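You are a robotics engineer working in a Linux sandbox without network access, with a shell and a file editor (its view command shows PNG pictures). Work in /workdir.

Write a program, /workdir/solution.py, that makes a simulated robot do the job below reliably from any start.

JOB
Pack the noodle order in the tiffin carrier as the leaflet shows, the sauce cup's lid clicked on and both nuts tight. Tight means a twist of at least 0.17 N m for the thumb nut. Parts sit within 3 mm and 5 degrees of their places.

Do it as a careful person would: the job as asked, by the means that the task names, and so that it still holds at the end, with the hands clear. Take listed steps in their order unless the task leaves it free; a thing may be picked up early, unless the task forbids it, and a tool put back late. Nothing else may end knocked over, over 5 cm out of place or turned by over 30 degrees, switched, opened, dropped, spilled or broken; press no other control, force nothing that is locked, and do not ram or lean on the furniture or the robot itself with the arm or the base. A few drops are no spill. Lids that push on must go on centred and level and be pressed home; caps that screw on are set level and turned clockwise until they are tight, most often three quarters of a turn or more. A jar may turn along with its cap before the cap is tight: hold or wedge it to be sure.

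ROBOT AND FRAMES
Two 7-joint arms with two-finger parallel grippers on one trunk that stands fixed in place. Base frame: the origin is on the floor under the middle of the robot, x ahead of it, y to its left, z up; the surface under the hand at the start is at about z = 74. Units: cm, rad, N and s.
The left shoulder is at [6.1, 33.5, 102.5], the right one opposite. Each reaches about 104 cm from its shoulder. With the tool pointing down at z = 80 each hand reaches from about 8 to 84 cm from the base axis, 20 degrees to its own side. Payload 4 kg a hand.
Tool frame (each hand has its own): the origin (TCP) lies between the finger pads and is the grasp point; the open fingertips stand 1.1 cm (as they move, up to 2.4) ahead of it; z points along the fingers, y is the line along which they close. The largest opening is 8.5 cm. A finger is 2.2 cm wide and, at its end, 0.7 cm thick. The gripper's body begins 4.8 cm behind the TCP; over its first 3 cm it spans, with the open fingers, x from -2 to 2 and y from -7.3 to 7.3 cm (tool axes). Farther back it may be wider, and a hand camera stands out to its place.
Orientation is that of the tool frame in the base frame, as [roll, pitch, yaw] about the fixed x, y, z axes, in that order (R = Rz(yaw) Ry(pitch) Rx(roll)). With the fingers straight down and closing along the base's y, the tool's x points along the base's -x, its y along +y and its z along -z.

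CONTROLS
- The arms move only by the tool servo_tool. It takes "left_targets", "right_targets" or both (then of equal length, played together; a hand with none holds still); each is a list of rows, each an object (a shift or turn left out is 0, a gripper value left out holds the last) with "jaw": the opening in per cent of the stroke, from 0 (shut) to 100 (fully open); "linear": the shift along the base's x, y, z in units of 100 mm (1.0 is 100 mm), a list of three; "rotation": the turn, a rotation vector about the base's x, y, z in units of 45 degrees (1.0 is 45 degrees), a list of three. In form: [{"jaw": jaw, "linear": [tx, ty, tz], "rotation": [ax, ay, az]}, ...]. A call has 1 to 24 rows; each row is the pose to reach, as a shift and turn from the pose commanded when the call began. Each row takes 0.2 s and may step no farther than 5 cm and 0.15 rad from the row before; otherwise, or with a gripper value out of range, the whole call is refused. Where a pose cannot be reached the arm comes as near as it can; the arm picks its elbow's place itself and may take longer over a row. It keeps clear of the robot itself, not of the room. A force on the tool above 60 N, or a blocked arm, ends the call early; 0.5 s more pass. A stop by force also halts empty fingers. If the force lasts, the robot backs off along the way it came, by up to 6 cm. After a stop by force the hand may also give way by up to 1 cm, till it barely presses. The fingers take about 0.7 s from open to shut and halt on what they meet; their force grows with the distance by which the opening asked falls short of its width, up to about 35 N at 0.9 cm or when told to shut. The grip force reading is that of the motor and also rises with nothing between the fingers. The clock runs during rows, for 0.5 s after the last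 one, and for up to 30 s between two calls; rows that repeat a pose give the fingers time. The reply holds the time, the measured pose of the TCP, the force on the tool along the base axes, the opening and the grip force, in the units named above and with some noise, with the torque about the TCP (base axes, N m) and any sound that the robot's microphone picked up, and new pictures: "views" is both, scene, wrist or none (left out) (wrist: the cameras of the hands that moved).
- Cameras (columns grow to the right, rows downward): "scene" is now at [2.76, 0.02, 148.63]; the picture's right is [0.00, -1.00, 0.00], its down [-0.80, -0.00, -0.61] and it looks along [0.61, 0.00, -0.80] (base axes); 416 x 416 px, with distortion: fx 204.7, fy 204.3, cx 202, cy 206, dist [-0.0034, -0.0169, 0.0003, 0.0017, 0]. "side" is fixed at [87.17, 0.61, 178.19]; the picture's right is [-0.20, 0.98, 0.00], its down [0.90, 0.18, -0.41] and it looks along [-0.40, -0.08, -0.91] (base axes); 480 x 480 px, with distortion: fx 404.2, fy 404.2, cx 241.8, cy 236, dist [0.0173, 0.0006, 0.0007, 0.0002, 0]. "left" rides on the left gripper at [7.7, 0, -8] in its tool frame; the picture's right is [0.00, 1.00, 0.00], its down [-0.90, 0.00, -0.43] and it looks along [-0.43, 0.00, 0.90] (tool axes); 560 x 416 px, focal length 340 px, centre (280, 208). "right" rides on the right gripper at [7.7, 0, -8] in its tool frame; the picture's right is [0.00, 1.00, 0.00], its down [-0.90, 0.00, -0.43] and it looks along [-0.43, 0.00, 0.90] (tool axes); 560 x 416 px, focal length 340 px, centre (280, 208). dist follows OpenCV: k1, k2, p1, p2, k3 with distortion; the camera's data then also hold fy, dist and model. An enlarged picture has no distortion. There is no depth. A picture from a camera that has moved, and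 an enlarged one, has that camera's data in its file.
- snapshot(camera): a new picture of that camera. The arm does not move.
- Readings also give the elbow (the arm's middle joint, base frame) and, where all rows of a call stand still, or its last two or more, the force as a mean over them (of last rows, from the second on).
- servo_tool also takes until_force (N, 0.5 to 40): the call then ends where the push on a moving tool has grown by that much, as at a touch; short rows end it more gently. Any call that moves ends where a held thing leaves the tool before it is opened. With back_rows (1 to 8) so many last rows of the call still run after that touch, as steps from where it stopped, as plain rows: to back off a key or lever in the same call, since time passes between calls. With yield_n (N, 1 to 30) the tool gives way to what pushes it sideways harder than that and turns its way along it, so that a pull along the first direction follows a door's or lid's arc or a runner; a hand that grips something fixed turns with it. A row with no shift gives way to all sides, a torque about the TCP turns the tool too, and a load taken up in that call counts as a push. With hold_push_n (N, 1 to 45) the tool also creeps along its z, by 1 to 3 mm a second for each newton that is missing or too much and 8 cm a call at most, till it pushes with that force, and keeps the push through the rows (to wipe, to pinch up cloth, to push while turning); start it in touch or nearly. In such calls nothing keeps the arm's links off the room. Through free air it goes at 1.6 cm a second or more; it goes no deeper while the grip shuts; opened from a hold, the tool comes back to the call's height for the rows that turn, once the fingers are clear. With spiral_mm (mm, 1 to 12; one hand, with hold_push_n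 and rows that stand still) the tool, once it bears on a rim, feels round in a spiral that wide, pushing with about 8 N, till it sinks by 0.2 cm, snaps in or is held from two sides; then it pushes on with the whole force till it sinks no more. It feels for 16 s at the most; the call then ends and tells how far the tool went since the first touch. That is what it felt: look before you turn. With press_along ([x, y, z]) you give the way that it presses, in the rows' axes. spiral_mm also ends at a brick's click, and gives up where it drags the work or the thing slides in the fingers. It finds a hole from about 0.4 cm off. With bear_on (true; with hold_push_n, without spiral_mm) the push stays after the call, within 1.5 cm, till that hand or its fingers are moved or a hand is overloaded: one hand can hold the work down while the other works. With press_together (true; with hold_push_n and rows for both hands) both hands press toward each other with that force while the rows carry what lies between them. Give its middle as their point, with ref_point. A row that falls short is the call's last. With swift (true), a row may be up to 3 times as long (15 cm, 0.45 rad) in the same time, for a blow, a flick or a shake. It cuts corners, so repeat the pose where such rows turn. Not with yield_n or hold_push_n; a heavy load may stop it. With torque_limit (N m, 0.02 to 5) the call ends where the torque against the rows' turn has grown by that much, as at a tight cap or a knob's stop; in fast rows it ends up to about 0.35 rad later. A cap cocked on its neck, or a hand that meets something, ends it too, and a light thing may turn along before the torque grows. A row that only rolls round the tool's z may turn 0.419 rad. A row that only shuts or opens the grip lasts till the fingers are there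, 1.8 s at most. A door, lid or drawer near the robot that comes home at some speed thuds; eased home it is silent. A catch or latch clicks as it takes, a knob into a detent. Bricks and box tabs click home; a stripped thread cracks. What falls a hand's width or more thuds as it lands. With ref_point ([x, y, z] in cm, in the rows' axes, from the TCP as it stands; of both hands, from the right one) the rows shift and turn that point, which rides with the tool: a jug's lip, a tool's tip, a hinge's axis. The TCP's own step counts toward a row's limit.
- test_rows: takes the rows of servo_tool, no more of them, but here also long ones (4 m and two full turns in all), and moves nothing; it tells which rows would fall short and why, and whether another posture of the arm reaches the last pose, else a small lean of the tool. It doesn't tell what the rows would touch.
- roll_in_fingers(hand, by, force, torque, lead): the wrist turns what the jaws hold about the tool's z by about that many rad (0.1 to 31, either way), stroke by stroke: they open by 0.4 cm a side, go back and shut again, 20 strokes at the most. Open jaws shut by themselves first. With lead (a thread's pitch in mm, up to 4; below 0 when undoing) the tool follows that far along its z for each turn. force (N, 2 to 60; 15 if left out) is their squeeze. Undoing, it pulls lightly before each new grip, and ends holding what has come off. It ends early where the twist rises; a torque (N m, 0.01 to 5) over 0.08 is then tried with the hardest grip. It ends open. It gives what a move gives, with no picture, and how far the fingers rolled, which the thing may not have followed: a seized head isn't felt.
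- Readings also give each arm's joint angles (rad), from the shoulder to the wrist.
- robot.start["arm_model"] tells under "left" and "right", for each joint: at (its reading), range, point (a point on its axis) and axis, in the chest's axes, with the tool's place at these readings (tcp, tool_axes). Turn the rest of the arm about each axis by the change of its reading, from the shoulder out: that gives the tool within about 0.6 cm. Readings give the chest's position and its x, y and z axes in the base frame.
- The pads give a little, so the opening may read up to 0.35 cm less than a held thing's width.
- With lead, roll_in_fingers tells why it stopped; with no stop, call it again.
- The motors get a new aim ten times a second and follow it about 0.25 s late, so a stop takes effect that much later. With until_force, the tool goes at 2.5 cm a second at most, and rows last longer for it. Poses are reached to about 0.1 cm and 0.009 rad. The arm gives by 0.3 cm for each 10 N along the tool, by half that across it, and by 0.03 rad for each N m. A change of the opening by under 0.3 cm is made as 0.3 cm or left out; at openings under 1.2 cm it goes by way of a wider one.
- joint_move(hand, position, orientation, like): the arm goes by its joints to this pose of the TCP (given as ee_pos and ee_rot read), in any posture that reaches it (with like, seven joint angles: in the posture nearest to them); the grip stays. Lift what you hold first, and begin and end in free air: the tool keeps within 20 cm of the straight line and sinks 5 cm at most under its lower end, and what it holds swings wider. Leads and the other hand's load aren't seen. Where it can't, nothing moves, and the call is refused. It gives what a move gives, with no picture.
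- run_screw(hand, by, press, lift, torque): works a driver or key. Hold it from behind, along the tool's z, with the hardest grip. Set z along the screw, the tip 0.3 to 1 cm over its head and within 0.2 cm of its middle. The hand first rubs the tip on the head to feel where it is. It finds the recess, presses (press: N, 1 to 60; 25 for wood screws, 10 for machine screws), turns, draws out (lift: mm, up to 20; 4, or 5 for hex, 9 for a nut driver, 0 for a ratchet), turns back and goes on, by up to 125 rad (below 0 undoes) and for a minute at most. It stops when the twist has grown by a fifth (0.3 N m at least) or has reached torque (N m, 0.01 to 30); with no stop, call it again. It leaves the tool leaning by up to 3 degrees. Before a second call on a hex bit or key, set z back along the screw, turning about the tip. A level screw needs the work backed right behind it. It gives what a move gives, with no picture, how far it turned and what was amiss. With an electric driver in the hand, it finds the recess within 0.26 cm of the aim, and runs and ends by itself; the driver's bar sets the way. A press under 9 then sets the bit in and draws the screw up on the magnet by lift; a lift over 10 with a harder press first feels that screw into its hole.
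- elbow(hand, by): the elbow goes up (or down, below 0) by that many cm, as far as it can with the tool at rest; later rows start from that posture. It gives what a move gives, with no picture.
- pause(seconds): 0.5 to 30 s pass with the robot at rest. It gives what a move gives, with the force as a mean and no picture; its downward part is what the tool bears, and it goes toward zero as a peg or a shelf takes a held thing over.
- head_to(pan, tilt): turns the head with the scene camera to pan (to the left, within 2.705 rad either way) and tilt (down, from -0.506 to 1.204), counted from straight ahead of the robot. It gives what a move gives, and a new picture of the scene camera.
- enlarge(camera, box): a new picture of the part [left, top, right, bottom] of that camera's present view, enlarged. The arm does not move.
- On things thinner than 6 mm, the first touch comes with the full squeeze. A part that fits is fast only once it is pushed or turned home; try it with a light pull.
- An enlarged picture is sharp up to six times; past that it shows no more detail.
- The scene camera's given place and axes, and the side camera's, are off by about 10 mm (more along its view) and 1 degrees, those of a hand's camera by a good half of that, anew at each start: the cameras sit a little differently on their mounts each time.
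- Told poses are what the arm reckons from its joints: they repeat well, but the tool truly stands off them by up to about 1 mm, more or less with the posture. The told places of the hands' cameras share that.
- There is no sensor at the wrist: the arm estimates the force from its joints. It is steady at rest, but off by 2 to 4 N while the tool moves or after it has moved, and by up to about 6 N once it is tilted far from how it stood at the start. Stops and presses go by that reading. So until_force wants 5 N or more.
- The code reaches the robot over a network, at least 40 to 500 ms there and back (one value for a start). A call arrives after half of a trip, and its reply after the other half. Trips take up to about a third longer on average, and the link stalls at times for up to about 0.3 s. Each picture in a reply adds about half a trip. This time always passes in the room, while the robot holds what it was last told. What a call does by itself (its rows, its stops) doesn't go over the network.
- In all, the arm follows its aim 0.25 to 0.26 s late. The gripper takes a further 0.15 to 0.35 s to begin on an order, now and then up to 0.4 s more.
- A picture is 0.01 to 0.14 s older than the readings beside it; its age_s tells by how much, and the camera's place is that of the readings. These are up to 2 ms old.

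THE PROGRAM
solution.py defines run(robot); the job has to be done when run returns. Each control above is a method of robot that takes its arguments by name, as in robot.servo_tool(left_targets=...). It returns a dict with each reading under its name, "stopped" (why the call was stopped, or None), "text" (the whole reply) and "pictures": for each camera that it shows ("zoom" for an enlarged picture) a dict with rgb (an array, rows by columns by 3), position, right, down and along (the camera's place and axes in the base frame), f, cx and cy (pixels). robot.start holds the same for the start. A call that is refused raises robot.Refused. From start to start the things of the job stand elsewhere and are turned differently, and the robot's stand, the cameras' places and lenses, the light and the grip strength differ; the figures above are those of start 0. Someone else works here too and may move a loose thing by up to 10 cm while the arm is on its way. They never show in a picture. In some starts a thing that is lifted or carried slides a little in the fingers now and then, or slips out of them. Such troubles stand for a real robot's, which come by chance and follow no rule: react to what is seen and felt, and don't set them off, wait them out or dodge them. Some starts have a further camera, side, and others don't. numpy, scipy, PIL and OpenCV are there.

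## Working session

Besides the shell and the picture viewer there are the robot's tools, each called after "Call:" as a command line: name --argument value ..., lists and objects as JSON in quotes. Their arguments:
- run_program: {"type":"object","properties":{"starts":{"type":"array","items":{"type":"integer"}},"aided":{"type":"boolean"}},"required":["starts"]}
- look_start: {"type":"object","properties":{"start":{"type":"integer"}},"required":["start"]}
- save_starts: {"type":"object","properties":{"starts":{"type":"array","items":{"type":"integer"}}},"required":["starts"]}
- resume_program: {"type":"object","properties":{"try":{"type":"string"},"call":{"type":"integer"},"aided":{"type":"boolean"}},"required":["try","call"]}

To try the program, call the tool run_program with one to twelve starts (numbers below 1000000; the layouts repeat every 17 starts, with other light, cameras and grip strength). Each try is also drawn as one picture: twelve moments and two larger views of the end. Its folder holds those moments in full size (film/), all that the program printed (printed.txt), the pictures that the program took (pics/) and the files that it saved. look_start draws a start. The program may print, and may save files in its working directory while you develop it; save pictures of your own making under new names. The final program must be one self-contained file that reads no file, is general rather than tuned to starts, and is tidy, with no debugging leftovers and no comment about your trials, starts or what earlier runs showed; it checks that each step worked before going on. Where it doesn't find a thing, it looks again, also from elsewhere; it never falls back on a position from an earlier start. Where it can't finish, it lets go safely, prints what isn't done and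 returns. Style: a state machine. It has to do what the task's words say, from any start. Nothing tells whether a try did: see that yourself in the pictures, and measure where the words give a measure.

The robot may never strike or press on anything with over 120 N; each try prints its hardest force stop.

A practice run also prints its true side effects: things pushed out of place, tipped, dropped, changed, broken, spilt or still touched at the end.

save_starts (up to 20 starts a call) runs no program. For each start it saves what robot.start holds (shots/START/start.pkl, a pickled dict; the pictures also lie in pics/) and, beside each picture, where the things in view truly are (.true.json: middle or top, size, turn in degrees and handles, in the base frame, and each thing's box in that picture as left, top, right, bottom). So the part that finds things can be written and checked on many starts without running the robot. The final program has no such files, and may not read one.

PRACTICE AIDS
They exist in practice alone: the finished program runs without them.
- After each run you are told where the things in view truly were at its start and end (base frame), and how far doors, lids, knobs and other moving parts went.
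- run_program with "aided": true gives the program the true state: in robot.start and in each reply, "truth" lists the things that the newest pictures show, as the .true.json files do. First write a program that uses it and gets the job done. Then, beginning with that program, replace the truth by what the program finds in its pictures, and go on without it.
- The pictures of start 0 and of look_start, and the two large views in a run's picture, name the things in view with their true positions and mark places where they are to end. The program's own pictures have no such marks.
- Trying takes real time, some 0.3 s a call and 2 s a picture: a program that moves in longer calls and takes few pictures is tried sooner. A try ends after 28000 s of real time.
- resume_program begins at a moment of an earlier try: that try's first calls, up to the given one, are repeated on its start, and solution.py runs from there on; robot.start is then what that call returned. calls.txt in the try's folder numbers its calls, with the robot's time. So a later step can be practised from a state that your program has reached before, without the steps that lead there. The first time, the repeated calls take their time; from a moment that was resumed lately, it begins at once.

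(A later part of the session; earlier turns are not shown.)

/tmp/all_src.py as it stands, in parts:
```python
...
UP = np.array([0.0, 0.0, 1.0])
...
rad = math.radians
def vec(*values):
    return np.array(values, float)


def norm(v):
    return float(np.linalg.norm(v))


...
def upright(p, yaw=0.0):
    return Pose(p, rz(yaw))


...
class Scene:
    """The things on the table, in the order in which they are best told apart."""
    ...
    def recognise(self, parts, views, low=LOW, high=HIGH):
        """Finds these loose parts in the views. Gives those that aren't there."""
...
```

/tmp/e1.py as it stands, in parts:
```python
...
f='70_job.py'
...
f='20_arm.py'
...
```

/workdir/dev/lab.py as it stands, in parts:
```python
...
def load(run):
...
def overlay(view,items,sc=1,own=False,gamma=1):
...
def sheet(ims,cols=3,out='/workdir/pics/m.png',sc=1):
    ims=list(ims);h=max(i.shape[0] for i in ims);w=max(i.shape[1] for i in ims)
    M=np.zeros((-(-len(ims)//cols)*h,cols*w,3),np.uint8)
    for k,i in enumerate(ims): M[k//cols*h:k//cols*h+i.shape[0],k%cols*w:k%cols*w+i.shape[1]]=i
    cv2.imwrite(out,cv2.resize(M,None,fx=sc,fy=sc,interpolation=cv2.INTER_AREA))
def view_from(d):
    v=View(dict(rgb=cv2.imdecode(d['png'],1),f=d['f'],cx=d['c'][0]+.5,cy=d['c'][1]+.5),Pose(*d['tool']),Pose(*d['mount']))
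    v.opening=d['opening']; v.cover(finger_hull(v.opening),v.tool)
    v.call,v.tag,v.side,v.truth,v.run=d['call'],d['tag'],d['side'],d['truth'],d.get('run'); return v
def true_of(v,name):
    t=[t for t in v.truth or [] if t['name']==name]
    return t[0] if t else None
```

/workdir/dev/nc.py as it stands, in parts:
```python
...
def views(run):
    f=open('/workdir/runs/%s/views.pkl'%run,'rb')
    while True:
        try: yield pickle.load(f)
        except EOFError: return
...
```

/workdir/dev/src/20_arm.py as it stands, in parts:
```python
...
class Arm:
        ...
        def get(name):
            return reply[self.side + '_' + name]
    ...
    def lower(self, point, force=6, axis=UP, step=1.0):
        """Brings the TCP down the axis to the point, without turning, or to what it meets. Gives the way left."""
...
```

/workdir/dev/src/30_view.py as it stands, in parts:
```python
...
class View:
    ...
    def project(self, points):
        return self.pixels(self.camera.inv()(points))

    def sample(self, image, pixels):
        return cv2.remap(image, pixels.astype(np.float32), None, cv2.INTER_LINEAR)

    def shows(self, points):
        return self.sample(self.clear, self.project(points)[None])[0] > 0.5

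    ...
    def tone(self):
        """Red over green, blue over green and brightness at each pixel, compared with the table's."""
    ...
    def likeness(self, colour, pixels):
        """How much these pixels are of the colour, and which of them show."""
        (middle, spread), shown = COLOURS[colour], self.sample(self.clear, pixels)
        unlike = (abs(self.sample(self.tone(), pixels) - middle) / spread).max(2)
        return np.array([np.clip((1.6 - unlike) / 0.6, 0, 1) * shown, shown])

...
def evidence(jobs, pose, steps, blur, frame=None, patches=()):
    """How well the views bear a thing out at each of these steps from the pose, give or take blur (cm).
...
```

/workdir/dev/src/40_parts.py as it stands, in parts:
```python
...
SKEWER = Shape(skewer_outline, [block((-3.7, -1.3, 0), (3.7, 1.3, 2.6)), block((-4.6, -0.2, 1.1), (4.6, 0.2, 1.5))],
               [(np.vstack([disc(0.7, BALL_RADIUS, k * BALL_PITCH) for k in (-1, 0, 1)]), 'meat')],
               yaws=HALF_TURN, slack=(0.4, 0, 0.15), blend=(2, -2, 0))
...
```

Call:
run_program --starts '[60,61,62,63,65,66,55,57,58,64,67,68]' --aided true

```text
start 60: the program ran to its end; ended at 946 s after 325 calls; force stops 0; side effects: none; picture: runs/036_start60/film.png
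truly, at the start (base frame, cm): tiffin frame middle [60.0, 1.7, 83.6], turned 108.0 degrees; green tin middle [46.9, 20.9, 76.6], turned -157.0 degrees; yellow tin middle [64.7, -25.6, 76.6], turned -79.0 degrees; red tin middle [66.3, 25.6, 76.6], turned 77.0 degrees; meatball skewer middle [40.9, 3.3, 76.0], turned 156.0 degrees; noodle nest middle [41.3, -31.7, 75.4], turned -179.0 degrees; chilli sauce cup middle [52.4, -35.1, 75.4], turned -115.0 degrees; tiffin lid middle [45.1, -19.2, 75.2], turned 0.0 degrees; carrying handle middle [50.1, 38.5, 77.5], turned 136.0 degrees; cup lid middle [81.4, -30.0, 74.5], turned -179.0 degrees; thumb nut middle [74.8, -40.3, 74.7], turned -174.0 degrees; thumb nut middle [57.9, -13.5, 74.7], turned -72.0 degrees; serving board middle [45.1, -1.4, 74.4], turned -95.0 degrees; leaflet middle [86.4, -0.8, 87.3], turned -95.0 degrees
truly, at the end (base frame, cm): tiffin frame middle [60.0, 1.7, 83.6], turned 108.0 degrees; green tin middle [59.9, 1.6, 77.4], turned -72.0 degrees; yellow tin middle [64.7, -25.6, 76.6], turned -79.0 degrees; red tin middle [66.3, 25.6, 76.6], turned 77.0 degrees; meatball skewer middle [40.9, 3.3, 76.0], turned 156.0 degrees; noodle nest middle [41.3, -31.7, 75.4], turned -179.0 degrees; chilli sauce cup middle [52.4, -35.1, 75.4], turned -115.0 degrees; tiffin lid middle [45.1, -19.2, 75.2], turned 0.0 degrees; carrying handle middle [50.1, 38.5, 77.5], turned 136.0 degrees; cup lid middle [81.4, -30.0, 74.5], turned -179.0 degrees; thumb nut middle [74.8, -40.3, 74.7], turned -174.0 degrees; thumb nut middle [57.9, -13.5, 74.7], turned -72.0 degrees; handle board middle [28.7, -69.3, 81.3], turned -90.0 degrees; table number middle [23.7, -69.3, 79.3], turned -90.0 degrees; tomato sauce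 bottle middle [13.0, -61.3, 81.0], turned -90.0 degrees; slotted stand middle [26.5, -69.3, 76.0], turned -90.0 degrees
TAKE: the green tin is not where it was
Not done: skewer in the green tin; yellow tin on the rods; noodle nest in the yellow tin; red tin on the rods; sauce cup in the red tin; cup lid on the cup; cup lid clicked on; tiffin lid on the red tin; handle on the rods; nut on the left rod; nut on the right rod; left nut tight; right nut tight

start 61: the program ran to its end; ended at 1845 s after 718 calls; force stops 0; side effects: none; picture: runs/036_start61/film.png
truly, at the start (base frame, cm): tiffin frame middle [68.0, -3.7, 83.6], turned -106.0 degrees; green tin middle [49.9, 19.3, 76.6], turned -89.0 degrees; yellow tin middle [67.3, -24.4, 76.6], turned -87.0 degrees; red tin middle [68.7, 17.4, 76.6], turned -103.0 degrees; meatball skewer middle [44.4, 4.3, 76.1], turned 41.0 degrees; noodle nest middle [48.4, -10.4, 76.2], turned 81.0 degrees; chilli sauce cup middle [45.3, -42.8, 75.4], turned -47.0 degrees; tiffin lid middle [52.4, -22.1, 75.2], turned -79.0 degrees; carrying handle middle [53.6, 32.7, 77.5], turned 18.0 degrees; cup lid middle [63.6, -41.5, 74.5], turned 50.0 degrees; thumb nut middle [83.1, -39.4, 74.7], turned -165.0 degrees; thumb nut middle [56.6, -31.7, 74.7], turned 168.0 degrees; serving board middle [47.9, -1.5, 74.4], turned -90.0 degrees
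truly, at the end (base frame, cm): tiffin frame middle [61.7, -5.2, 83.6], turned -91.0 degrees; green tin middle [61.7, -5.3, 77.4], turned -91.0 degrees; yellow tin middle [61.7, -5.2, 82.2], turned -92.0 degrees; red tin middle [61.7, -5.2, 87.0], turned -91.0 degrees; meatball skewer middle [61.9, -5.2, 76.8], turned -91.0 degrees; noodle nest middle [61.7, -5.1, 81.7], turned 125.0 degrees; chilli sauce cup middle [61.7, -5.3, 86.5], turned -18.0 degrees; tiffin lid middle [61.7, -5.2, 90.2], turned -81.0 degrees; carrying handle middle [61.7, -5.3, 93.4], turned -91.0 degrees; cup lid middle [61.8, -5.3, 87.8], turned 19.0 degrees; thumb nut middle [61.6, -12.0, 92.7], turned 142.0 degrees; thumb nut middle [61.9, 1.6, 92.7], turned 167.0 degrees; handle board middle [33.7, -69.3, 81.3], turned -90.0 degrees; tomato sauce bottle middle [18.0, -61.3, 81.0], turned -90.0 degrees; table number middle [28.7, -69.3, 79.3], turned -90.0 degrees; slotted stand middle [31.5, -69.3, 76.0], turned -90.0 degrees
SET_IN: the skewer does not lie in the hand as it should
CHECK: the frame is not where it was
SET_ON: a part slipped out of the right hand
The order is packed and both nuts are tight.

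start 62: the simulator could not run this start; take another

start 63: the simulator could not run this start; take another

start 65: the program ran to its end; ended at 1912 s after 764 calls; force stops 0; side effects: none; picture: runs/036_start65/film.png
truly, at the start (base frame, cm): tiffin frame middle [61.4, -7.5, 83.6], turned -99.0 degrees; green tin middle [47.6, 18.9, 76.6], turned 82.0 degrees; yellow tin middle [62.0, -27.4, 76.6], turned 167.0 degrees; red tin middle [67.6, 30.2, 76.6], turned 179.0 degrees; meatball skewer middle [47.4, -1.2, 76.1], turned 171.0 degrees; noodle nest middle [65.2, 7.5, 75.4], turned 146.0 degrees; chilli sauce cup middle [41.0, -40.8, 75.4], turned -38.0 degrees; tiffin lid middle [44.2, -25.9, 75.2], turned -21.0 degrees; carrying handle middle [36.4, -1.0, 77.5], turned -90.0 degrees; cup lid middle [49.5, -39.8, 74.5], turned -71.0 degrees; thumb nut middle [64.9, -37.6, 74.7], turned 175.0 degrees; thumb nut middle [77.7, -41.8, 74.7], turned 32.0 degrees; serving board middle [44.0, -3.0, 74.4], turned -90.0 degrees; leaflet middle [84.5, 0.4, 87.3], turned -94.0 degrees
truly, at the end (base frame, cm): tiffin frame middle [61.3, -7.4, 83.6], turned -99.0 degrees; green tin middle [61.3, -7.3, 77.4], turned 81.0 degrees; yellow tin middle [61.4, -7.3, 82.2], turned -100.0 degrees; red tin middle [61.4, -7.4, 87.0], turned -100.0 degrees; meatball skewer middle [61.2, -7.3, 76.8], turned -99.0 degrees; noodle nest middle [61.3, -7.3, 81.7], turned 137.0 degrees; chilli sauce cup middle [61.4, -7.3, 86.5], turned -16.0 degrees; tiffin lid middle [61.5, -7.4, 90.2], turned -30.0 degrees; carrying handle middle [61.3, -7.4, 93.4], turned 81.0 degrees; cup lid middle [61.4, -7.3, 87.8], turned -50.0 degrees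; thumb nut middle [60.2, -14.1, 92.7], turned -140.0 degrees; thumb nut middle [62.5, -0.7, 92.7], turned 10.0 degrees; handle board middle [28.7, -69.3, 81.3], turned -90.0 degrees; table number middle [23.7, -69.3, 79.3], turned -90.0 degrees; tomato sauce bottle middle [13.0, -61.3, 81.0], turned -90.0 degrees; slotted stand middle [26.5, -69.3, 76.0], turned -90.0 degrees
The order is packed and both nuts are tight.

start 66: the program ran to its end; ended at 1558 s after 660 calls; force stops 0; side effects: none; picture: runs/036_start66/film.png
truly, at the start (base frame, cm): tiffin frame middle [62.0, -7.2, 83.6], turned 11.0 degrees; green tin middle [46.8, 17.8, 76.6], turned -24.0 degrees; yellow tin middle [61.7, -24.3, 76.6], turned -85.0 degrees; red tin middle [65.9, 11.0, 76.6], turned -87.0 degrees; meatball skewer middle [40.9, 1.6, 76.1], turned 159.0 degrees; noodle nest middle [42.1, -10.7, 76.2], turned -14.0 degrees; chilli sauce cup middle [61.2, -39.5, 75.4], turned -116.0 degrees; tiffin lid middle [46.9, -24.0, 75.2], turned -79.0 degrees; carrying handle middle [51.5, 32.6, 77.5], turned -165.0 degrees; cup lid middle [73.4, -40.5, 74.5], turned 115.0 degrees; thumb nut middle [72.9, -22.0, 74.7], turned -167.0 degrees; thumb nut middle [79.0, -27.1, 74.7], turned 166.0 degrees; serving board middle [44.9, -3.8, 74.4], turned -83.0 degrees
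truly, at the end (base frame, cm): tiffin frame middle [57.7, -1.6, 83.6], turned 87.0 degrees; green tin middle [57.8, -1.5, 77.4], turned 88.0 degrees; yellow tin middle [57.8, -1.5, 82.2], turned 87.0 degrees; red tin middle [57.7, -1.5, 87.0], turned 88.0 degrees; meatball skewer middle [57.8, -1.5, 76.8], turned 87.0 degrees; noodle nest middle [57.9, -1.5, 81.7], turned 13.0 degrees; chilli sauce cup middle [57.9, -1.4, 86.5], turned -89.0 degrees; tiffin lid middle [57.7, -1.4, 90.2], turned -82.0 degrees; carrying handle middle [57.7, -1.6, 93.4], turned -92.0 degrees; cup lid middle [57.9, -1.4, 87.8], turned 140.0 degrees; thumb nut middle [58.0, 5.2, 92.7], turned 26.0 degrees; thumb nut middle [57.4, -8.4, 92.7], turned 27.0 degrees; handle board middle [28.7, -69.3, 81.3], turned -90.0 degrees; table number middle [23.7, -69.3, 79.3], turned -90.0 degrees; tomato sauce bottle middle [13.0, -61.3, 81.0], turned -90.0 degrees; slotted stand middle [26.5, -69.3, 76.0], turned -90.0 degrees
SET_ON: a part slipped out of the right hand
The order is packed and both nuts are tight.

start 55: the program ran to its end; ended at 1495 s after 644 calls; force stops 0; side effects: none; picture: runs/036_start55/film.png
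truly, at the start (base frame, cm): tiffin frame middle [63.4, -0.4, 83.6], turned 91.0 degrees; green tin middle [47.3, 26.3, 76.6], turned -72.0 degrees; yellow tin middle [63.4, -21.3, 76.6], turned -93.0 degrees; red tin middle [64.9, 18.9, 76.6], turned -98.0 degrees; meatball skewer middle [47.4, 6.9, 75.8], turned 28.0 degrees; noodle nest middle [45.8, -8.0, 76.2], turned -110.0 degrees; chilli sauce cup middle [42.6, -37.0, 75.4], turned -125.0 degrees; tiffin lid middle [45.0, -24.7, 75.2], turned -148.0 degrees; carrying handle middle [66.6, 36.5, 77.5], turned -4.0 degrees; cup lid middle [73.1, -41.8, 74.5], turned -176.0 degrees; thumb nut middle [58.3, -37.2, 74.7], turned -157.0 degrees; thumb nut middle [69.4, -35.4, 74.7], turned -136.0 degrees; serving board middle [41.9, -2.0, 74.4], turned -86.0 degrees; leaflet middle [83.0, -6.2, 87.3], turned -89.0 degrees
truly, at the end (base frame, cm): tiffin frame middle [57.7, -0.6, 83.6], turned 90.0 degrees; green tin middle [57.6, -0.7, 77.4], turned -90.0 degrees; yellow tin middle [57.6, -0.6, 82.2], turned 90.0 degrees; red tin middle [57.6, -0.7, 87.0], turned -91.0 degrees; meatball skewer middle [57.6, -0.8, 76.8], turned -90.0 degrees; noodle nest middle [57.4, -0.7, 81.7], turned -126.0 degrees; chilli sauce cup middle [57.5, -0.6, 86.5], turned -96.0 degrees; tiffin lid middle [57.6, -0.7, 90.2], turned -149.0 degrees; carrying handle middle [57.7, -0.7, 93.4], turned 90.0 degrees; cup lid middle [57.5, -0.6, 87.8], turned -132.0 degrees; thumb nut middle [57.6, 6.2, 92.7], turned 82.0 degrees; thumb nut middle [57.7, -7.4, 92.7], turned 145.0 degrees; handle board middle [28.7, -69.3, 81.3], turned -90.0 degrees; table number middle [23.7, -69.3, 79.3], turned -90.0 degrees; tomato sauce bottle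 middle [13.0, -61.3, 81.0], turned -90.0 degrees; slotted stand middle [26.5, -69.3, 76.0], turned -90.0 degrees
The order is packed and both nuts are tight.

start 57: the program ran to its end; ended at 1531 s after 652 calls; force stops 0; side effects: none; picture: runs/036_start57/film.png
truly, at the start (base frame, cm): tiffin frame middle [59.1, -2.6, 83.6], turned -119.0 degrees; green tin middle [46.3, 25.5, 76.6], turned -96.0 degrees; yellow tin middle [63.0, -23.8, 76.6], turned -90.0 degrees; red tin middle [61.7, 17.3, 76.6], turned -88.0 degrees; meatball skewer middle [38.2, 3.1, 75.8], turned 125.0 degrees; noodle nest middle [44.0, -11.3, 76.2], turned 171.0 degrees; chilli sauce cup middle [47.0, -40.0, 75.4], turned 97.0 degrees; tiffin lid middle [47.2, -22.7, 75.2], turned 19.0 degrees; carrying handle middle [66.2, 31.0, 77.5], turned -21.0 degrees; cup lid middle [55.7, -37.0, 74.5], turned -155.0 degrees; thumb nut middle [78.8, -37.8, 74.7], turned 171.0 degrees; thumb nut middle [65.0, -37.8, 74.7], turned 68.0 degrees; serving board middle [43.7, -2.7, 74.4], turned -88.0 degrees; leaflet middle [82.7, -5.1, 87.3], turned -96.0 degrees; handle board middle [28.7, -69.3, 81.3], turned -90.0 degrees; tomato sauce bottle middle [13.0, -61.3, 81.0], turned -90.0 degrees
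truly, at the end (base frame, cm): tiffin frame middle [59.0, -2.7, 83.6], turned -120.0 degrees; green tin middle [59.0, -2.8, 77.4], turned -121.0 degrees; yellow tin middle [59.0, -2.6, 82.2], turned -121.0 degrees; red tin middle [59.0, -2.7, 87.0], turned 59.0 degrees; meatball skewer middle [58.9, -2.7, 76.8], turned -121.0 degrees; noodle nest middle [59.1, -2.6, 81.7], turned 171.0 degrees; chilli sauce cup middle [59.1, -2.7, 86.5], turned 97.0 degrees; tiffin lid middle [59.1, -2.7, 90.2], turned 24.0 degrees; carrying handle middle [59.1, -2.7, 93.4], turned 59.0 degrees; cup lid middle [59.1, -2.7, 87.8], turned -156.0 degrees; thumb nut middle [62.5, 3.1, 92.7], turned 50.0 degrees; thumb nut middle [55.6, -8.6, 92.7], turned 90.0 degrees; handle board middle [28.7, -69.3, 81.3], turned -90.0 degrees; table number middle [23.7, -69.3, 79.3], turned -90.0 degrees; tomato sauce bottle middle [13.0, -61.3, 81.0], turned -90.0 degrees; slotted stand middle [26.5, -69.3, 76.0], turned -90.0 degrees
The order is packed and both nuts are tight.

start 58: the program ran to its end; ended at 1778 s after 756 calls; force stops 0; side effects: none; picture: runs/036_start58/film.png
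truly, at the start (base frame, cm): tiffin frame middle [61.1, -2.6, 83.6], turned 5.0 degrees; green tin middle [43.9, 24.1, 76.6], turned 66.0 degrees; yellow tin middle [62.8, -23.9, 76.6], turned -121.0 degrees; red tin middle [62.9, 16.3, 76.6], turned -71.0 degrees; meatball skewer middle [40.3, -0.2, 76.1], turned 24.0 degrees; noodle nest middle [42.0, -9.9, 76.2], turned -99.0 degrees; chilli sauce cup middle [48.6, -35.0, 75.4], turned 95.0 degrees; tiffin lid middle [46.0, -21.7, 75.2], turned -90.0 degrees; carrying handle middle [68.3, 32.9, 77.5], turned 147.0 degrees; cup lid middle [60.2, -40.9, 74.5], turned 169.0 degrees; thumb nut middle [69.9, -40.2, 74.7], turned 10.0 degrees; thumb nut middle [78.7, -41.1, 74.7], turned 92.0 degrees; serving board middle [42.9, -3.8, 74.4], turned -99.0 degrees
truly, at the end (base frame, cm): tiffin frame middle [58.6, -1.5, 83.6], turned 87.0 degrees; green tin middle [58.6, -1.5, 77.4], turned 87.0 degrees; yellow tin middle [58.6, -1.5, 82.2], turned -94.0 degrees; red tin middle [58.7, -1.5, 87.0], turned 87.0 degrees; meatball skewer middle [58.7, -1.4, 76.8], turned 86.0 degrees; noodle nest middle [58.6, -1.6, 81.7], turned -71.0 degrees; chilli sauce cup middle [58.7, -1.5, 86.5], turned 122.0 degrees; tiffin lid middle [58.8, -1.5, 90.2], turned -93.0 degrees; carrying handle middle [58.6, -1.6, 93.4], turned -93.0 degrees; cup lid middle [58.8, -1.5, 87.8], turned -164.0 degrees; thumb nut middle [59.0, 5.3, 92.8], turned 90.0 degrees; thumb nut middle [58.2, -8.3, 92.7], turned 114.0 degrees; handle board middle [28.7, -69.3, 81.3], turned -90.0 degrees; table number middle [23.7, -69.3, 79.3], turned -90.0 degrees; tomato sauce bottle middle [13.0, -61.3, 81.0], turned -90.0 degrees; slotted stand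 middle [26.5, -69.3, 76.0], turned -90.0 degrees
TIGHTEN: the fingers do not get round the nuts
TIGHTEN: the fingers do not get round the nuts
TIGHTEN: the fingers do not get round the nuts
TIGHTEN: the fingers do not get round the nuts
TIGHTEN: the fingers do not get round the nuts
TIGHTEN: the fingers do not get round the nuts
TIGHTEN: the fingers do not get round the nuts
TIGHTEN: the fingers do not get round the nuts
TIGHTEN: the fingers do not get round the nuts
TIGHTEN: the fingers do not get round the nuts
TIGHTEN: the fingers do not get round the nuts
Not done: left nut tight; right nut tight

start 64: the program ran to its end; ended at 949 s after 332 calls; force stops 0; side effects: none; picture: runs/036_start64/film.png
truly, at the start (base frame, cm): tiffin frame middle [58.0, -5.7, 83.6], turned 87.0 degrees; green tin middle [43.8, 22.0, 76.6], turned 100.0 degrees; yellow tin middle [77.0, -36.4, 76.6], turned -136.0 degrees; red tin middle [60.7, 17.0, 76.6], turned 7.0 degrees; meatball skewer middle [42.8, -3.8, 76.1], turned -44.0 degrees; noodle nest middle [41.1, -13.0, 76.0], turned 171.0 degrees; chilli sauce cup middle [70.9, -16.1, 75.4], turned -95.0 degrees; tiffin lid middle [45.9, -31.2, 75.2], turned -49.0 degrees; carrying handle middle [62.5, 33.8, 77.5], turned 94.0 degrees; cup lid middle [61.1, -21.1, 74.5], turned -3.0 degrees; thumb nut middle [48.4, -42.0, 74.7], turned 81.0 degrees; thumb nut middle [71.9, -2.6, 74.7], turned 26.0 degrees; serving board middle [42.3, -2.1, 74.4], turned -96.0 degrees; leaflet middle [87.2, -2.4, 87.3], turned -83.0 degrees
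truly, at the end (base frame, cm): tiffin frame middle [58.0, -5.7, 83.6], turned 87.0 degrees; green tin middle [58.0, -5.8, 77.4], turned 87.0 degrees; yellow tin middle [77.0, -36.4, 76.6], turned -136.0 degrees; red tin middle [60.7, 17.0, 76.6], turned 7.0 degrees; meatball skewer middle [42.8, -3.8, 76.1], turned -44.0 degrees; noodle nest middle [41.1, -13.0, 76.0], turned 171.0 degrees; chilli sauce cup middle [70.9, -16.1, 75.4], turned -95.0 degrees; tiffin lid middle [45.9, -31.2, 75.2], turned -49.0 degrees; carrying handle middle [62.5, 33.8, 77.5], turned 94.0 degrees; cup lid middle [61.1, -21.1, 74.5], turned -3.0 degrees; thumb nut middle [48.4, -42.0, 74.7], turned 81.0 degrees; thumb nut middle [71.9, -2.6, 74.7], turned 26.0 degrees; handle board middle [28.7, -69.3, 81.3], turned -90.0 degrees; table number middle [23.7, -69.3, 79.3], turned -90.0 degrees; tomato sauce bottle middle [13.0, -61.3, 81.0], turned -90.0 degrees; slotted stand middle [26.5, -69.3, 76.0], turned -90.0 degrees
TAKE: the green tin is not where it was
Not done: skewer in the green tin; yellow tin on the rods; noodle nest in the yellow tin; red tin on the rods; sauce cup in the red tin; cup lid on the cup; cup lid clicked on; tiffin lid on the red tin; handle on the rods; nut on the left rod; nut on the right rod; left nut tight; right nut tight

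start 67: the program ran to its end; ended at 1636 s after 726 calls; force stops 0; side effects: none; picture: runs/036_start67/film.png
truly, at the start (base frame, cm): tiffin frame middle [68.0, -0.9, 83.6], turned -77.0 degrees; green tin middle [48.7, 20.5, 76.6], turned -101.0 degrees; yellow tin middle [69.1, -19.4, 76.6], turned 13.0 degrees; red tin middle [66.4, 20.6, 76.6], turned -70.0 degrees; meatball skewer middle [43.6, -1.5, 75.2], turned -80.0 degrees; noodle nest middle [53.9, -5.1, 76.2], turned -171.0 degrees; chilli sauce cup middle [48.2, -41.1, 75.4], turned 71.0 degrees; tiffin lid middle [52.5, -22.5, 75.2], turned -85.0 degrees; carrying handle middle [57.5, 34.8, 77.5], turned 16.0 degrees; cup lid middle [60.1, -34.6, 74.5], turned -70.0 degrees; thumb nut middle [61.9, -42.8, 74.7], turned -166.0 degrees; thumb nut middle [70.5, -34.7, 74.7], turned 45.0 degrees; serving board middle [51.6, -3.6, 74.4], turned -91.0 degrees; handle board middle [33.7, -69.3, 81.3], turned -90.0 degrees; table number middle [28.7, -69.3, 79.3], turned -90.0 degrees; slotted stand middle [31.5, -69.3, 76.0], turned -90.0 degrees
truly, at the end (base frame, cm): tiffin frame middle [63.3, 5.6, 83.6], turned -92.0 degrees; green tin middle [63.4, 5.7, 77.4], turned 88.0 degrees; yellow tin middle [63.3, 5.6, 82.2], turned -92.0 degrees; red tin middle [63.3, 5.6, 87.0], turned 89.0 degrees; meatball skewer middle [63.4, 5.7, 76.7], turned -91.0 degrees; noodle nest middle [63.4, 5.7, 81.7], turned -75.0 degrees; chilli sauce cup middle [63.4, 5.6, 86.5], turned 39.0 degrees; tiffin lid middle [63.4, 5.6, 90.2], turned -87.0 degrees; carrying handle middle [63.3, 5.6, 93.4], turned 89.0 degrees; cup lid middle [63.4, 5.6, 87.8], turned -86.0 degrees; thumb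 nut middle [63.1, -1.2, 92.7], turned 129.0 degrees; thumb nut middle [63.5, 12.4, 92.7], turned 43.0 degrees; handle board middle [33.7, -69.3, 81.3], turned -90.0 degrees; tomato sauce bottle middle [18.0, -61.3, 81.0], turned -90.0 degrees; table number middle [28.7, -69.3, 79.3], turned -90.0 degrees; slotted stand middle [31.5, -69.3, 76.0], turned -90.0 degrees
SET_IN: a part slipped out of the left hand
TAKE: the noodle nest is not where it was
The order is packed and both nuts are tight.

start 68: the simulator could not run this start; take another
```

```bash
cd /workdir; for s in 61 65 66 55 57 58 67; do grep -h FINAL runs/036_start$s/log.txt | cut -c13-; done; for s in 60 64; do grep -n "skewer\|SURVEY" runs/036_start$s/log.txt | cut -c1-150 | head -12; done; cat dev/src/50_find.py; sed -n 60,110p dev/src/55_scene.py
```

```text
FINAL skewer 0.2 0.0 z75.5 | nest 0.0 0.1 z80.3 | cup 0.0 -0.1 z85.1 | lid 0.1 -0.1 z87.3 | lid 0.0 0.0 z89.0 | handle 0.0 -0.1 z89.9 | yaw 0 | nuts [92.0, 92.0] [2225, 2180]
FINAL skewer -0.1 0.1 z75.5 | nest 0.0 0.1 z80.3 | cup 0.1 0.1 z85.1 | lid 0.1 0.1 z87.3 | lid 0.2 0.0 z89.0 | handle 0.0 0.0 z89.9 | yaw 0 | nuts [92.0, 92.0] [2235, 2154]
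FINAL skewer 0.1 0.1 z75.5 | nest 0.2 0.1 z80.3 | cup 0.2 0.2 z85.1 | lid 0.2 0.2 z87.3 | lid 0.0 0.2 z89.0 | handle 0.0 0.0 z89.9 | yaw 0 | nuts [92.0, 92.0] [2216, 2138]
FINAL skewer -0.1 -0.2 z75.5 | nest -0.3 -0.1 z80.3 | cup -0.2 0.0 z85.1 | lid -0.2 0.0 z87.3 | lid -0.1 -0.1 z89.0 | handle 0.0 -0.1 z89.9 | yaw 0 | nuts [92.0, 92.0] [2241, 2092]
FINAL skewer -0.1 0.0 z75.5 | nest 0.1 0.1 z80.3 | cup 0.1 0.0 z85.1 | lid 0.1 0.0 z87.3 | lid 0.1 0.0 z89.0 | handle 0.1 0.0 z89.9 | yaw -1 | nuts [92.0, 92.0] [2246, 2163]
FINAL skewer 0.1 0.1 z75.5 | nest 0.0 -0.1 z80.3 | cup 0.1 0.0 z85.1 | lid 0.2 0.0 z87.3 | lid 0.2 0.0 z89.0 | handle 0.0 -0.1 z89.9 | yaw -1 | nuts [92.1, 92.0] [1776, 2042]
FINAL skewer 0.1 0.1 z74.9 t140 | nest 0.1 0.1 z80.3 | cup 0.1 0.0 z85.1 | lid 0.1 0.0 z87.3 | lid 0.1 0.0 z89.0 | handle 0.0 0.0 z89.9 | yaw 1 | nuts [92.0, 92.0] [2242, 2159]
6:   4   20.4 == SURVEY  wall 17
51:  31   50.0    candidate skewer <78.06 15.02 74.20 yaw 82.1 tilt 3.6> 0.24 clash
52:  31   50.0    candidate skewer <78.04 10.61 74.08 yaw 88.7 tilt 6.1> 0.24 clash
53:  31   50.0    candidate skewer <77.99 12.40 74.27 yaw 83.0 tilt 0.7> 0.22 clash
54:  31   50.0    candidate skewer <77.42 2.73 73.96 yaw 88.8 tilt 5.5> 0.19 clash
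55:  31   50.0    candidate skewer <77.64 5.36 74.11 yaw 87.6 tilt 1.8> 0.17 clash
108:  52   96.6    candidate skewer <77.99 15.04 74.44 yaw 81.0 tilt 1.1> 0.24 clash
109:  52   96.6    candidate skewer <78.19 10.43 73.98 yaw 88.9 tilt 4.9> 0.23 clash
110:  52   96.6    candidate skewer <77.97 12.41 74.26 yaw 82.8 tilt 0.4> 0.20 clash
111:  52   96.6    candidate skewer <77.19 2.97 73.91 yaw 88.1 tilt 4.5> 0.18 clash
112:  52   96.6    candidate skewer <77.54 5.23 74.10 yaw 87.2 tilt 3.7> 0.18 clash
167:  76  216.1    candidate skewer <78.12 14.99 74.25 yaw 81.7 tilt 2.0> 0.24 clash
6:   4   21.0 == SURVEY  wall 14
51:  31   54.2    candidate skewer <76.90 6.59 74.07 yaw 98.0 tilt 2.0> 0.22 clash
52:  31   54.2    candidate skewer <78.49 -6.23 74.02 yaw 99.3 tilt 0.5> 0.15 clash
53:  31   54.2    candidate skewer <77.36 3.00 74.03 yaw 99.7 tilt 1.6> 0.15 clash
54:  31   54.2    candidate skewer <76.26 11.39 74.19 yaw 98.3 tilt 2.2> 0.14 clash
55:  31   54.2    candidate skewer <80.36 -14.30 74.02 yaw 113.5 tilt 1.2> 0.14 clash
112:  52  103.0    candidate skewer <76.90 6.45 74.03 yaw 98.3 tilt 1.7> 0.22 clash
113:  52  103.0    candidate skewer <77.45 1.04 74.13 yaw 97.0 tilt 0.4> 0.15 clash
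114:  52  103.0    candidate skewer <76.19 11.52 74.20 yaw 99.5 tilt 1.4> 0.14 clash
115:  52  103.0    candidate skewer <60.18 -58.86 74.43 yaw 90.2 tilt 0.7> 0.14 
116:  52  103.0    candidate skewer <79.91 -13.38 74.38 yaw 107.9 tilt 1.7> 0.13 clash
173:  75  186.2    candidate skewer <76.96 6.52 74.07 yaw 97.3 tilt 0.0> 0.21 clash


# ---------------------------------------------------------------- finding things

CONVINCING = 0.3         # the least evidence on which a thing counts as seen


def worth_trying(shape, views, cells):
    """At which of these places on the table the views show the shape's ring, or the colour of its middle."""
    if shape.cue is not None:
        jobs = [(lambda eye: shape.cue, view) for view in views]
        score = evidence(jobs, upright((0, 0, 0)), np.c_[cells, 0 * cells], 0.4)
        return score > max(0.15, 0.4 * score.max())
    spots, colour = shape.patches[0]
    likeness, shown = sum(view.likeness(colour, view.project(cells + spots.mean(0))[None])[:, 0] for view in views)
    return likeness > 0.3 * shown + 0.1


def candidates(shape, views, low, high, count):
    """The poses between two corners of the table in which the views bear the shape out best, with their evidence."""
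    spacing = max(0.6, shape.radius / 12)
    xs, ys = (np.arange(a, b, spacing) for a, b in zip(low[:2], high[:2]))
    cells = np.array([(x, y, TABLE) for x in xs for y in ys])
    kept = np.ones(len(cells), bool) if shape is LEAFLET else worth_trying(shape, views, cells)
    if not kept.any():
        return []
    sketch = shape.outline(vec(0.1, 0.1, 60))
    sketch = sketch[::math.ceil(len(sketch) / 45)]
    jobs, steps = [(lambda eye: sketch, view) for view in views], np.c_[cells, 0 * cells][kept]
    scores = np.zeros((len(shape.yaws), len(cells)))
    scores[:, kept] = [evidence(jobs, upright((0, 0, 0), yaw), steps, 0.75 * spacing, patches=shape.patches)
                       for yaw in shape.yaws]
    score = scores.max(0).reshape(len(xs), len(ys))
    peaks = np.flatnonzero((score == cv2.dilate(score, np.ones((7, 7)))) & (score > max(0.02, 0.25 * score.max())))
    found = []
    for peak in sorted(peaks, key=lambda k: -score.flat[k])[:count]:
        pose = upright(cells[peak], shape.yaws[scores[:, peak].argmax()])
        jobs = [(shape.outline, view) for view in views]
        found.append(search(jobs, pose, shape.slack, (0.4, 0.3, 0.25, 0.2), pose, shape.patches, 120))
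    return sorted(found, key=lambda entry: -entry[1])


def wall_colour(pose, views):
    """The colour of the outer wall of a tin at this pose."""
    votes = {'green': 0.0, 'yellow': 0.0, 'red': 0.0}
    wall = np.vstack([ring((0, 0, z), 5.28, 36)[:, :3] for z in (1.5, 2.5, 3.5)])
    for view in views:
        facing = (unit(pose.inv()(view.camera.p) - wall)[:, :2] * wall[:, :2]).sum(1) / 5.28
        for colour in votes:
            likeness = view.likeness(colour, view.project(pose(wall))[None])[0, 0]
            votes[colour] += float(likeness @ np.maximum(facing - 0.15, 0))
    return max(votes, key=votes.get) if max(votes.values()) > 0.3 else 'unknown'


def overlap(one, other):
    """Whether two parts would stand in each other."""
    if BOARD in (one.shape, other.shape):
        return False
    return any(gap(a.shape.hull, a.pose, b.pose(b.shape.hull[:1, :3])) < 0 or gap(a.shape.hull, a.pose, b.points()) < -0.7
               for a, b in ((one, other), (other, one)))


def identify(shape, parts, views, others, low, high):
    """For each of these parts of one shape the pose at which the views show it, clear of the others, or None."""
    found, poses = [], []
    for pose, score in candidates(shape, views, low, high, 4 + len(parts)):
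        twin = Part('', shape, pose)
        clash = any(overlap(twin, part) for part in others + found)
        dbg('   candidate', parts[0].name, pose, '%.2f' % score, 'clash' * clash)  #D
        if score > CONVINCING and not clash:
            found.append(twin)
    for part in parts:
        matches = [twin for twin in found if shape is not TIN or wall_colour(twin.pose, views) in part.name]
        poses.append(matches[0].pose if matches else None)
        found = [twin for twin in found if twin not in matches[:1]]
    return poses
            part.pose = change @ (part.pose or pose)

    def rod(self, sign):
        """Which end of the frame's x axis lies to the left (1) or the right (-1)."""
        return 1 if sign * self.frame.pose.R[1, 0] > 0 else -1

    def recognise(self, parts, views, low=LOW, high=HIGH):
        """Finds these loose parts in the views. Gives those that aren't there."""
        missing, loaded = [], self.tins[0].packed
        parts = sorted((part for part in self.parts if part in parts), key=lambda part: loaded and part is not self.frame)
        for shape, group in itertools.groupby(parts, lambda part: part.shape):
            group = list(group)
            if loaded and shape is not FRAME:
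                views = [view.cover(self.carrier_hull(), self.frame.pose) for view in views]
            others = self.known(*group, *(self.carrier() if shape is FRAME else ()))
            others += [phantom for phantom in self.phantoms if phantom.shape is shape]
            if shape is LEAFLET:
                poses = identify(shape, group, views, [], vec(70, -35), vec(110, 30))
            else:
                poses = identify(self.carrier_shape() if shape is FRAME else shape, group, views, others, low, high)
            for part, pose in zip(group, poses):
                if pose is None:
                    missing.append(part)
                elif shape is FRAME:
                    self.move_carrier(pose)
                else:
                    part.pose = pose
                    if shape is not LEAFLET:
                        self.covered = np.vstack([self.covered, part.points()[:, :2]])
        return missing

    def refine(self, views):
        """Sets the loose things where these views show them best."""
        for part in self.known():
            shape = part.shape
            part.pose = search([(shape.outline, view) for view in views], part.pose, shape.slack,
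                               (0.3, 0.25, 0.2, 0.15), part.pose, shape.patches, 120)[0]

    def rooms(self, part, poses):
        """How much room the part would have round it in each of these poses; none where the table may end."""
        taken = cKDTree(np.vstack([other.pose(other.shape.footprint)[:, :2] for other in self.known(part)]))
        sides, inset = ConvexHull(self.covered).equations, min(part.shape.radius, 5.5)
        return [float(taken.query(pose(part.shape.footprint)[:, :2])[0].min())
                if (sides @ vec(*pose.p[:2], 1)).max() < -inset else 0.0 for pose in poses]
```

```bash
cd /workdir/dev; cat > /tmp/v.py <<'EOF'
from lab import *
ims=[]
for s in (60,64):
    V=[v for v in load('036_start%d'%s) if v.call<=31 and v.tag!='pads']; n=0
    for v in V:
        t=true_of(v,'meatball skewer')
        if not t: continue
        p=upright(vec(*t['centre'])-1.33*UP,rad(t['yaw'])); sp=p(SKEWER.patches[0][0])
        if v.shows(sp).mean()>.5:
            print(s,v.call,np.median(v.sample(v.tone(),v.project(sp)[None])[0],axis=0),v.likeness('meat',v.project(sp)[None]).mean(2).T,'ev',evidence([(skewer_outline,v)],p,np.zeros((1,6)),.3))
            if n<2: ims.append(overlay(v,[]))
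            n+=1
sheet(ims,2)
EOF
./py /tmp/v.py
```

```text
60 20 [ 0.121 -0.122  0.305] [[0.952 1.   ]] ev [0.325]
60 22 [ 0.125 -0.133  0.162] [[0.989 1.   ]] ev [0.26]
60 31 [ 0.122 -0.129  0.074] [[1. 1.]] ev [0.154]
64 20 [ 0.125 -0.14   0.249] [[0.981 1.   ]] ev [0.38]
64 22 [ 0.13  -0.147 -0.004] [[0.995 1.   ]] ev [0.276]
64 29 [ 0.119 -0.135  0.195] [[1. 1.]] ev [0.442]
64 31 [ 0.134 -0.146 -0.004] [[1. 1.]] ev [0.324]
```

View /workdir/pics/m.png

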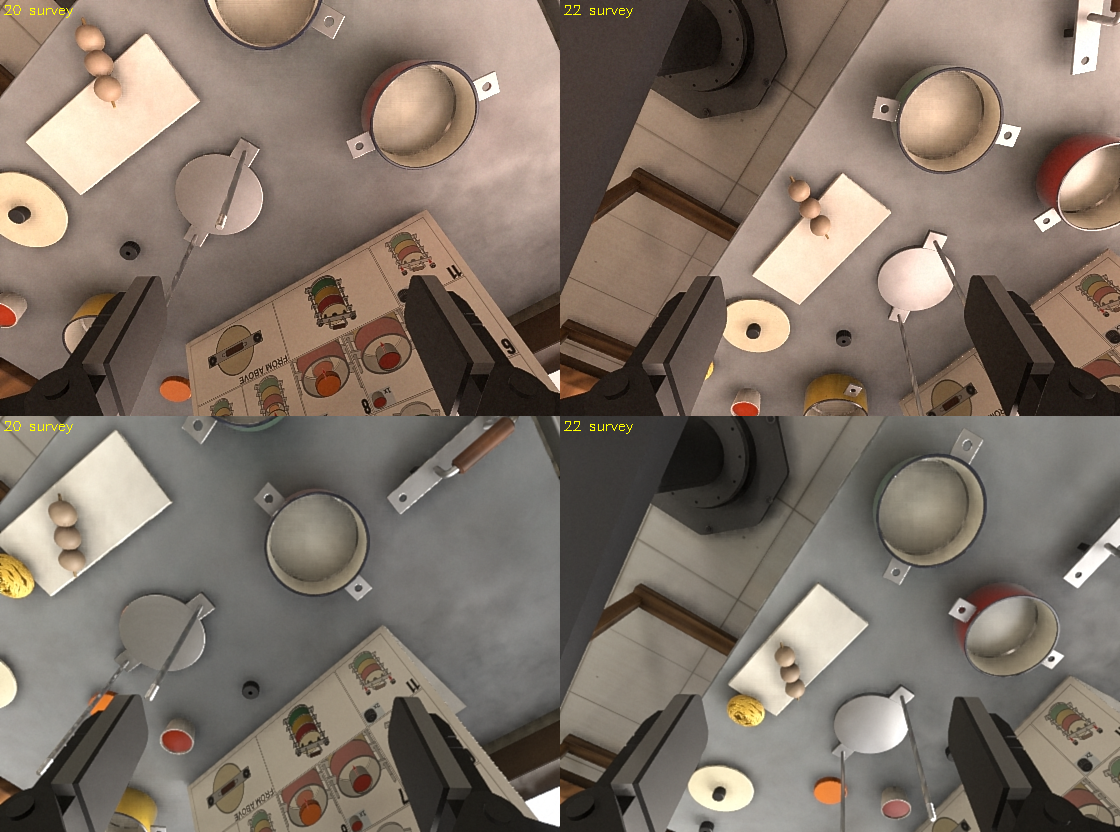

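```bash
cd /workdir/dev; nproc; free -g | head -2; cat > mksurv.py <<'EOF'
# collects the first survey round of every aided run into surveys.pkl
import glob,pickle,re
S={}
for path in sorted(glob.glob('/workdir/runs/*_start*/views.pkl')):
    run=path.split('/')[-2]
    if int(run[:3])<28 or run[:3] in('029','032','033','034','035'): continue
    D=[]
    with open(path,'rb') as f:
        while len(D)<8:
            try: d=pickle.load(f)
            except EOFError: break
            if d['tag'].lower().startswith('survey') and 'mount' in d: D.append(d)
            elif D and d['tag']!='pads': break
    if len(D)==8 and D[0]['truth']: S[run]=D
pickle.dump(S,open('/workdir/dev/surveys.pkl','wb')); print(len(S),list(S))
EOF
python3 mksurv.py; cat > sv.py <<'EOF'
# survey margins: for each part the score of the true candidate(s) and of the best false, unclashed one
import os; os.environ['OMP_NUM_THREADS']=os.environ['OPENBLAS_NUM_THREADS']='1'
from lab import *
import lab,pickle,time
from multiprocessing import Pool
cv2.setNumThreads(1)
S=pickle.load(open('/workdir/dev/surveys.pkl','rb'))
N={'frame':'tiffin frame','skewer':'meatball skewer','sauce cup':'chilli sauce cup','handle':'carrying handle','first nut':'thumb nut','board':'serving board','green tin':' tin'}
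def one(run):
    V=[view_from(d) for d in S[run]]; L=[]; lab.dbg=lambda *a: L.append(a)
    T={(t['name'],round(t['centre'][0]/3),round(t['centre'][1]/3)):t for v in V for t in v.truth or []}.values()
    sc=Scene(); t0=time.time(); miss=sc.recognise(sc.parts,V); R={}
    for _,name,pose,score,clash in [a for a in L if 'candidate' in a[0]]:
        ts=[t for t in T if t['name'].endswith(N.get(name,name))]
        if not ts: continue
        d=min(norm(pose.p[:2]-t['centre'][:2]) for t in ts); ok=d<(5 if name=='leaflet' else 1.2)
        r=R.setdefault(name,dict(true=[],false=[0],err=0))
        if ok and not clash: r['true'].append(float(score)); r['err']=max(r['err'],d)
        elif not clash: r['false'].append(float(score))
    return run,[m.name for m in miss],R,time.time()-t0
if __name__=='__main__':
    with Pool(int(os.environ.get('J',4))) as p: out=p.map(one,[r for r in S if len(sys.argv)<2 or any(a in r for a in sys.argv[1:])],1)
    print('missing',[(r[-2:],m) for r,m,_,_ in out if m],'time %.0f'%np.mean([o[3] for o in out]))
    for name in out[0][2]:
        k={'green tin':3,'first nut':2}.get(name,1)
        tr=sorted(((sorted(R[name]['true']+[0]*k)[-k],r[-2:]) for r,_,R,_ in out if name in R)); fa=sorted(((max(R[name]['false']),r[-2:]) for r,_,R,_ in out if name in R),reverse=True)
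        print('%-11s true low'%name,' '.join('%.2f(%s)'%x for x in tr[:4]),'med %.2f'%tr[len(tr)//2][0],'| false high',' '.join('%.2f(%s)'%x for x in fa[:3]),'| err %.2f'%max(R[name]['err'] for _,_,R,_ in out if name in R))
EOF
time ./py sv.py
```

```text
2
               total        used        free      shared  buff/cache   available
Mem:               3           0           3           0           0           3
42 ['028_start0', '028_start10', '028_start13', '028_start16', '028_start2', '028_start3', '028_start4', '028_start5', '028_start6', '028_start7', '028_start8', '028_start9', '030_start34', '030_start38', '030_start40', '030_start47', '030_start50', '030_start7', '031_start35', '031_start36', '031_start37', '031_start39', '031_start42', '031_start43', '031_start44', '031_start45', '031_start46', '031_start48', '031_start49', '031_start51', '036_start55', '036_start57', '036_start58', '036_start60', '036_start61', '036_start62', '036_start63', '036_start64', '036_start65', '036_start66', '036_start67', '036_start68']
missing [('t0', ['skewer']), ('10', ['skewer']), ('13', ['skewer']), ('t6', ['skewer']), ('34', ['skewer']), ('48', ['skewer']), ('51', ['skewer']), ('60', ['skewer']), ('64', ['skewer']), ('65', ['skewer']), ('68', ['skewer'])] time 19
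tiffin lid  true low 0.56(t9) 0.58(t5) 0.61(13) 0.61(38) med 0.83 | false high 0.00(t9) 0.00(t8) 0.00(t7) | err 0.53
green tin   true low 0.56(36) 0.59(63) 0.59(t2) 0.62(67) med 0.70 | false high 0.28(10) 0.25(66) 0.25(46) | err 0.67
frame       true low 0.42(t9) 0.45(62) 0.48(58) 0.49(38) med 0.59 | false high 0.32(65) 0.29(t8) 0.29(42) | err 0.65
leaflet     true low 0.39(66) 0.39(t7) 0.40(62) 0.43(t8) med 0.56 | false high 0.00(t9) 0.00(t8) 0.00(t7) | err 1.78
handle      true low 0.00(t3) 0.51(62) 0.54(t9) 0.55(60) med 0.63 | false high 0.37(66) 0.37(58) 0.37(42) | err 0.76
sauce cup   true low 0.68(65) 0.69(13) 0.69(48) 0.69(62) med 0.83 | false high 0.68(46) 0.57(t4) 0.56(55) | err 0.85
cup lid     true low 0.69(t9) 0.71(57) 0.72(46) 0.72(63) med 0.87 | false high 0.35(63) 0.35(43) 0.33(t9) | err 0.76
noodle nest true low 0.48(13) 0.58(51) 0.59(62) 0.66(57) med 0.84 | false high 0.00(t9) 0.00(t8) 0.00(t7) | err 0.49
skewer      true low 0.00(10) 0.00(13) 0.00(48) 0.00(51) med 0.43 | false high 0.21(65) 0.21(13) 0.20(58) | err 0.56
first nut   true low 0.44(13) 0.47(t9) 0.49(t6) 0.53(62) med 0.69 | false high 0.40(34) 0.38(37) 0.37(t9) | err 0.66
board       true low 0.41(13) 0.41(t5) 0.50(44) 0.50(58) med 0.60 | false high 0.41(65) 0.41(64) 0.40(48) | err 0.71
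real	3m21.329s
user	6m32.852s
sys	0m2.472s
```

```bash
cd /workdir; for s in 62 63 68; do ls runs/036_start$s; tail -3 runs/036_start$s/log.txt | cut -c1-200; cat runs/036_start$s/printed.txt | tail -3; done; sed -n '/^def gap/,/^def /p' dev/src/15_hull.py
```

```text
log.txt
pics
printed.txt
solution.py
states.pkl
views.pkl
  62  153.9 == FIND frame wall 198
  63  157.5 r servo [ 62.77  -6.83 105.39] yaw 120.1 lean [-0.14  0.02] F [ 0.1  0.4 -0.5] Tz -0.08 op 8.5 0.0 q467 0.52 1.77 -1.44 q123 0.5 0.9 0.1 sw -5 
  65  161.3 r servo [ 56.31  -6.95 105.48] yaw 59.7 lean [ 0.09 -0.29] F [-0.2 -1.5  0.2] Tz -0.04 op 8.5 0.0 q467 0.94 1.58 -2.45 q123 0.6 0.6 0.3 sw -12 
SET_DOWN: a part slipped out of the right hand
log.txt
pics
printed.txt
solution.py
states.pkl
views.pkl
  82  191.8    TRUTH green tin [62.9, -6.5, 93.0] 88.0 1 [90.3, 95.7]
  83  194.5 r servo [57.69 -6.35 93.17] yaw 87.3 lean [ 0.51 -0.12] F [-1.   1.  -0.4] Tz -0.04 op 0.47 42.3 q467 1.16 1.27 -1.95 q123 0.6 0.7 0.3 sw -11 
  83  194.5    load at <62.86 -6.58 88.79 yaw 87.7 tilt 0.2> wanted 88.70
log.txt
pics
printed.txt
solution.py
views.pkl
  72  170.6 r servo [ 59.97 -27.05 106.01] yaw 70.0 lean [-0.22 -0.26] F [-1.3 -0.9  0.1] Tz -0.22 op 8.53 0.0 q467 1.02 1.55 -2.15 q123 -0.0 0.6 -0.3 sw 13 
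  74  172.9 r servo [ 36.02 -27.03 106.05] yaw 80.0 lean [-0.21  0.13] F [ 1.4 -1.3  0. ] Tz -0.26 op 8.53 0.1 q467 1.80 1.33 -1.95 q123 -0.2 0.0 -0.4 sw 1 
  75  172.9    candidate tiffin lid <46.73 -26.56 74.00 yaw -0.0 tilt 0.0> 0.91 
def gap(hull, pose, points):
    """The least distance, up to 4 cm, from the points to the hull at this pose."""
    local = pose.inv()(points)
    low, high = (hull[:, :3] - hull[:, 3:6]).min(0) - 4, (hull[:, :3] + hull[:, 3:6]).max(0) + 4
    local = local[((local > low) & (local < high)).all(1)]
    if not len(local):
        return 4.0
    beyond = abs(local[:, None] - hull[:, :3]) - hull[:, 3:6]
    corner = beyond[..., :2] + hull[:, 6:]
    across = np.linalg.norm(np.maximum(corner, 0), axis=-1) + np.minimum(corner.max(-1), 0) - hull[:, 6]
    outside = np.hypot(np.maximum(across, 0), np.maximum(beyond[..., 2], 0))
    return min(4.0, float((outside + np.minimum(np.maximum(across, beyond[..., 2]), 0)).min()))


def lowest(hull, pose):
```

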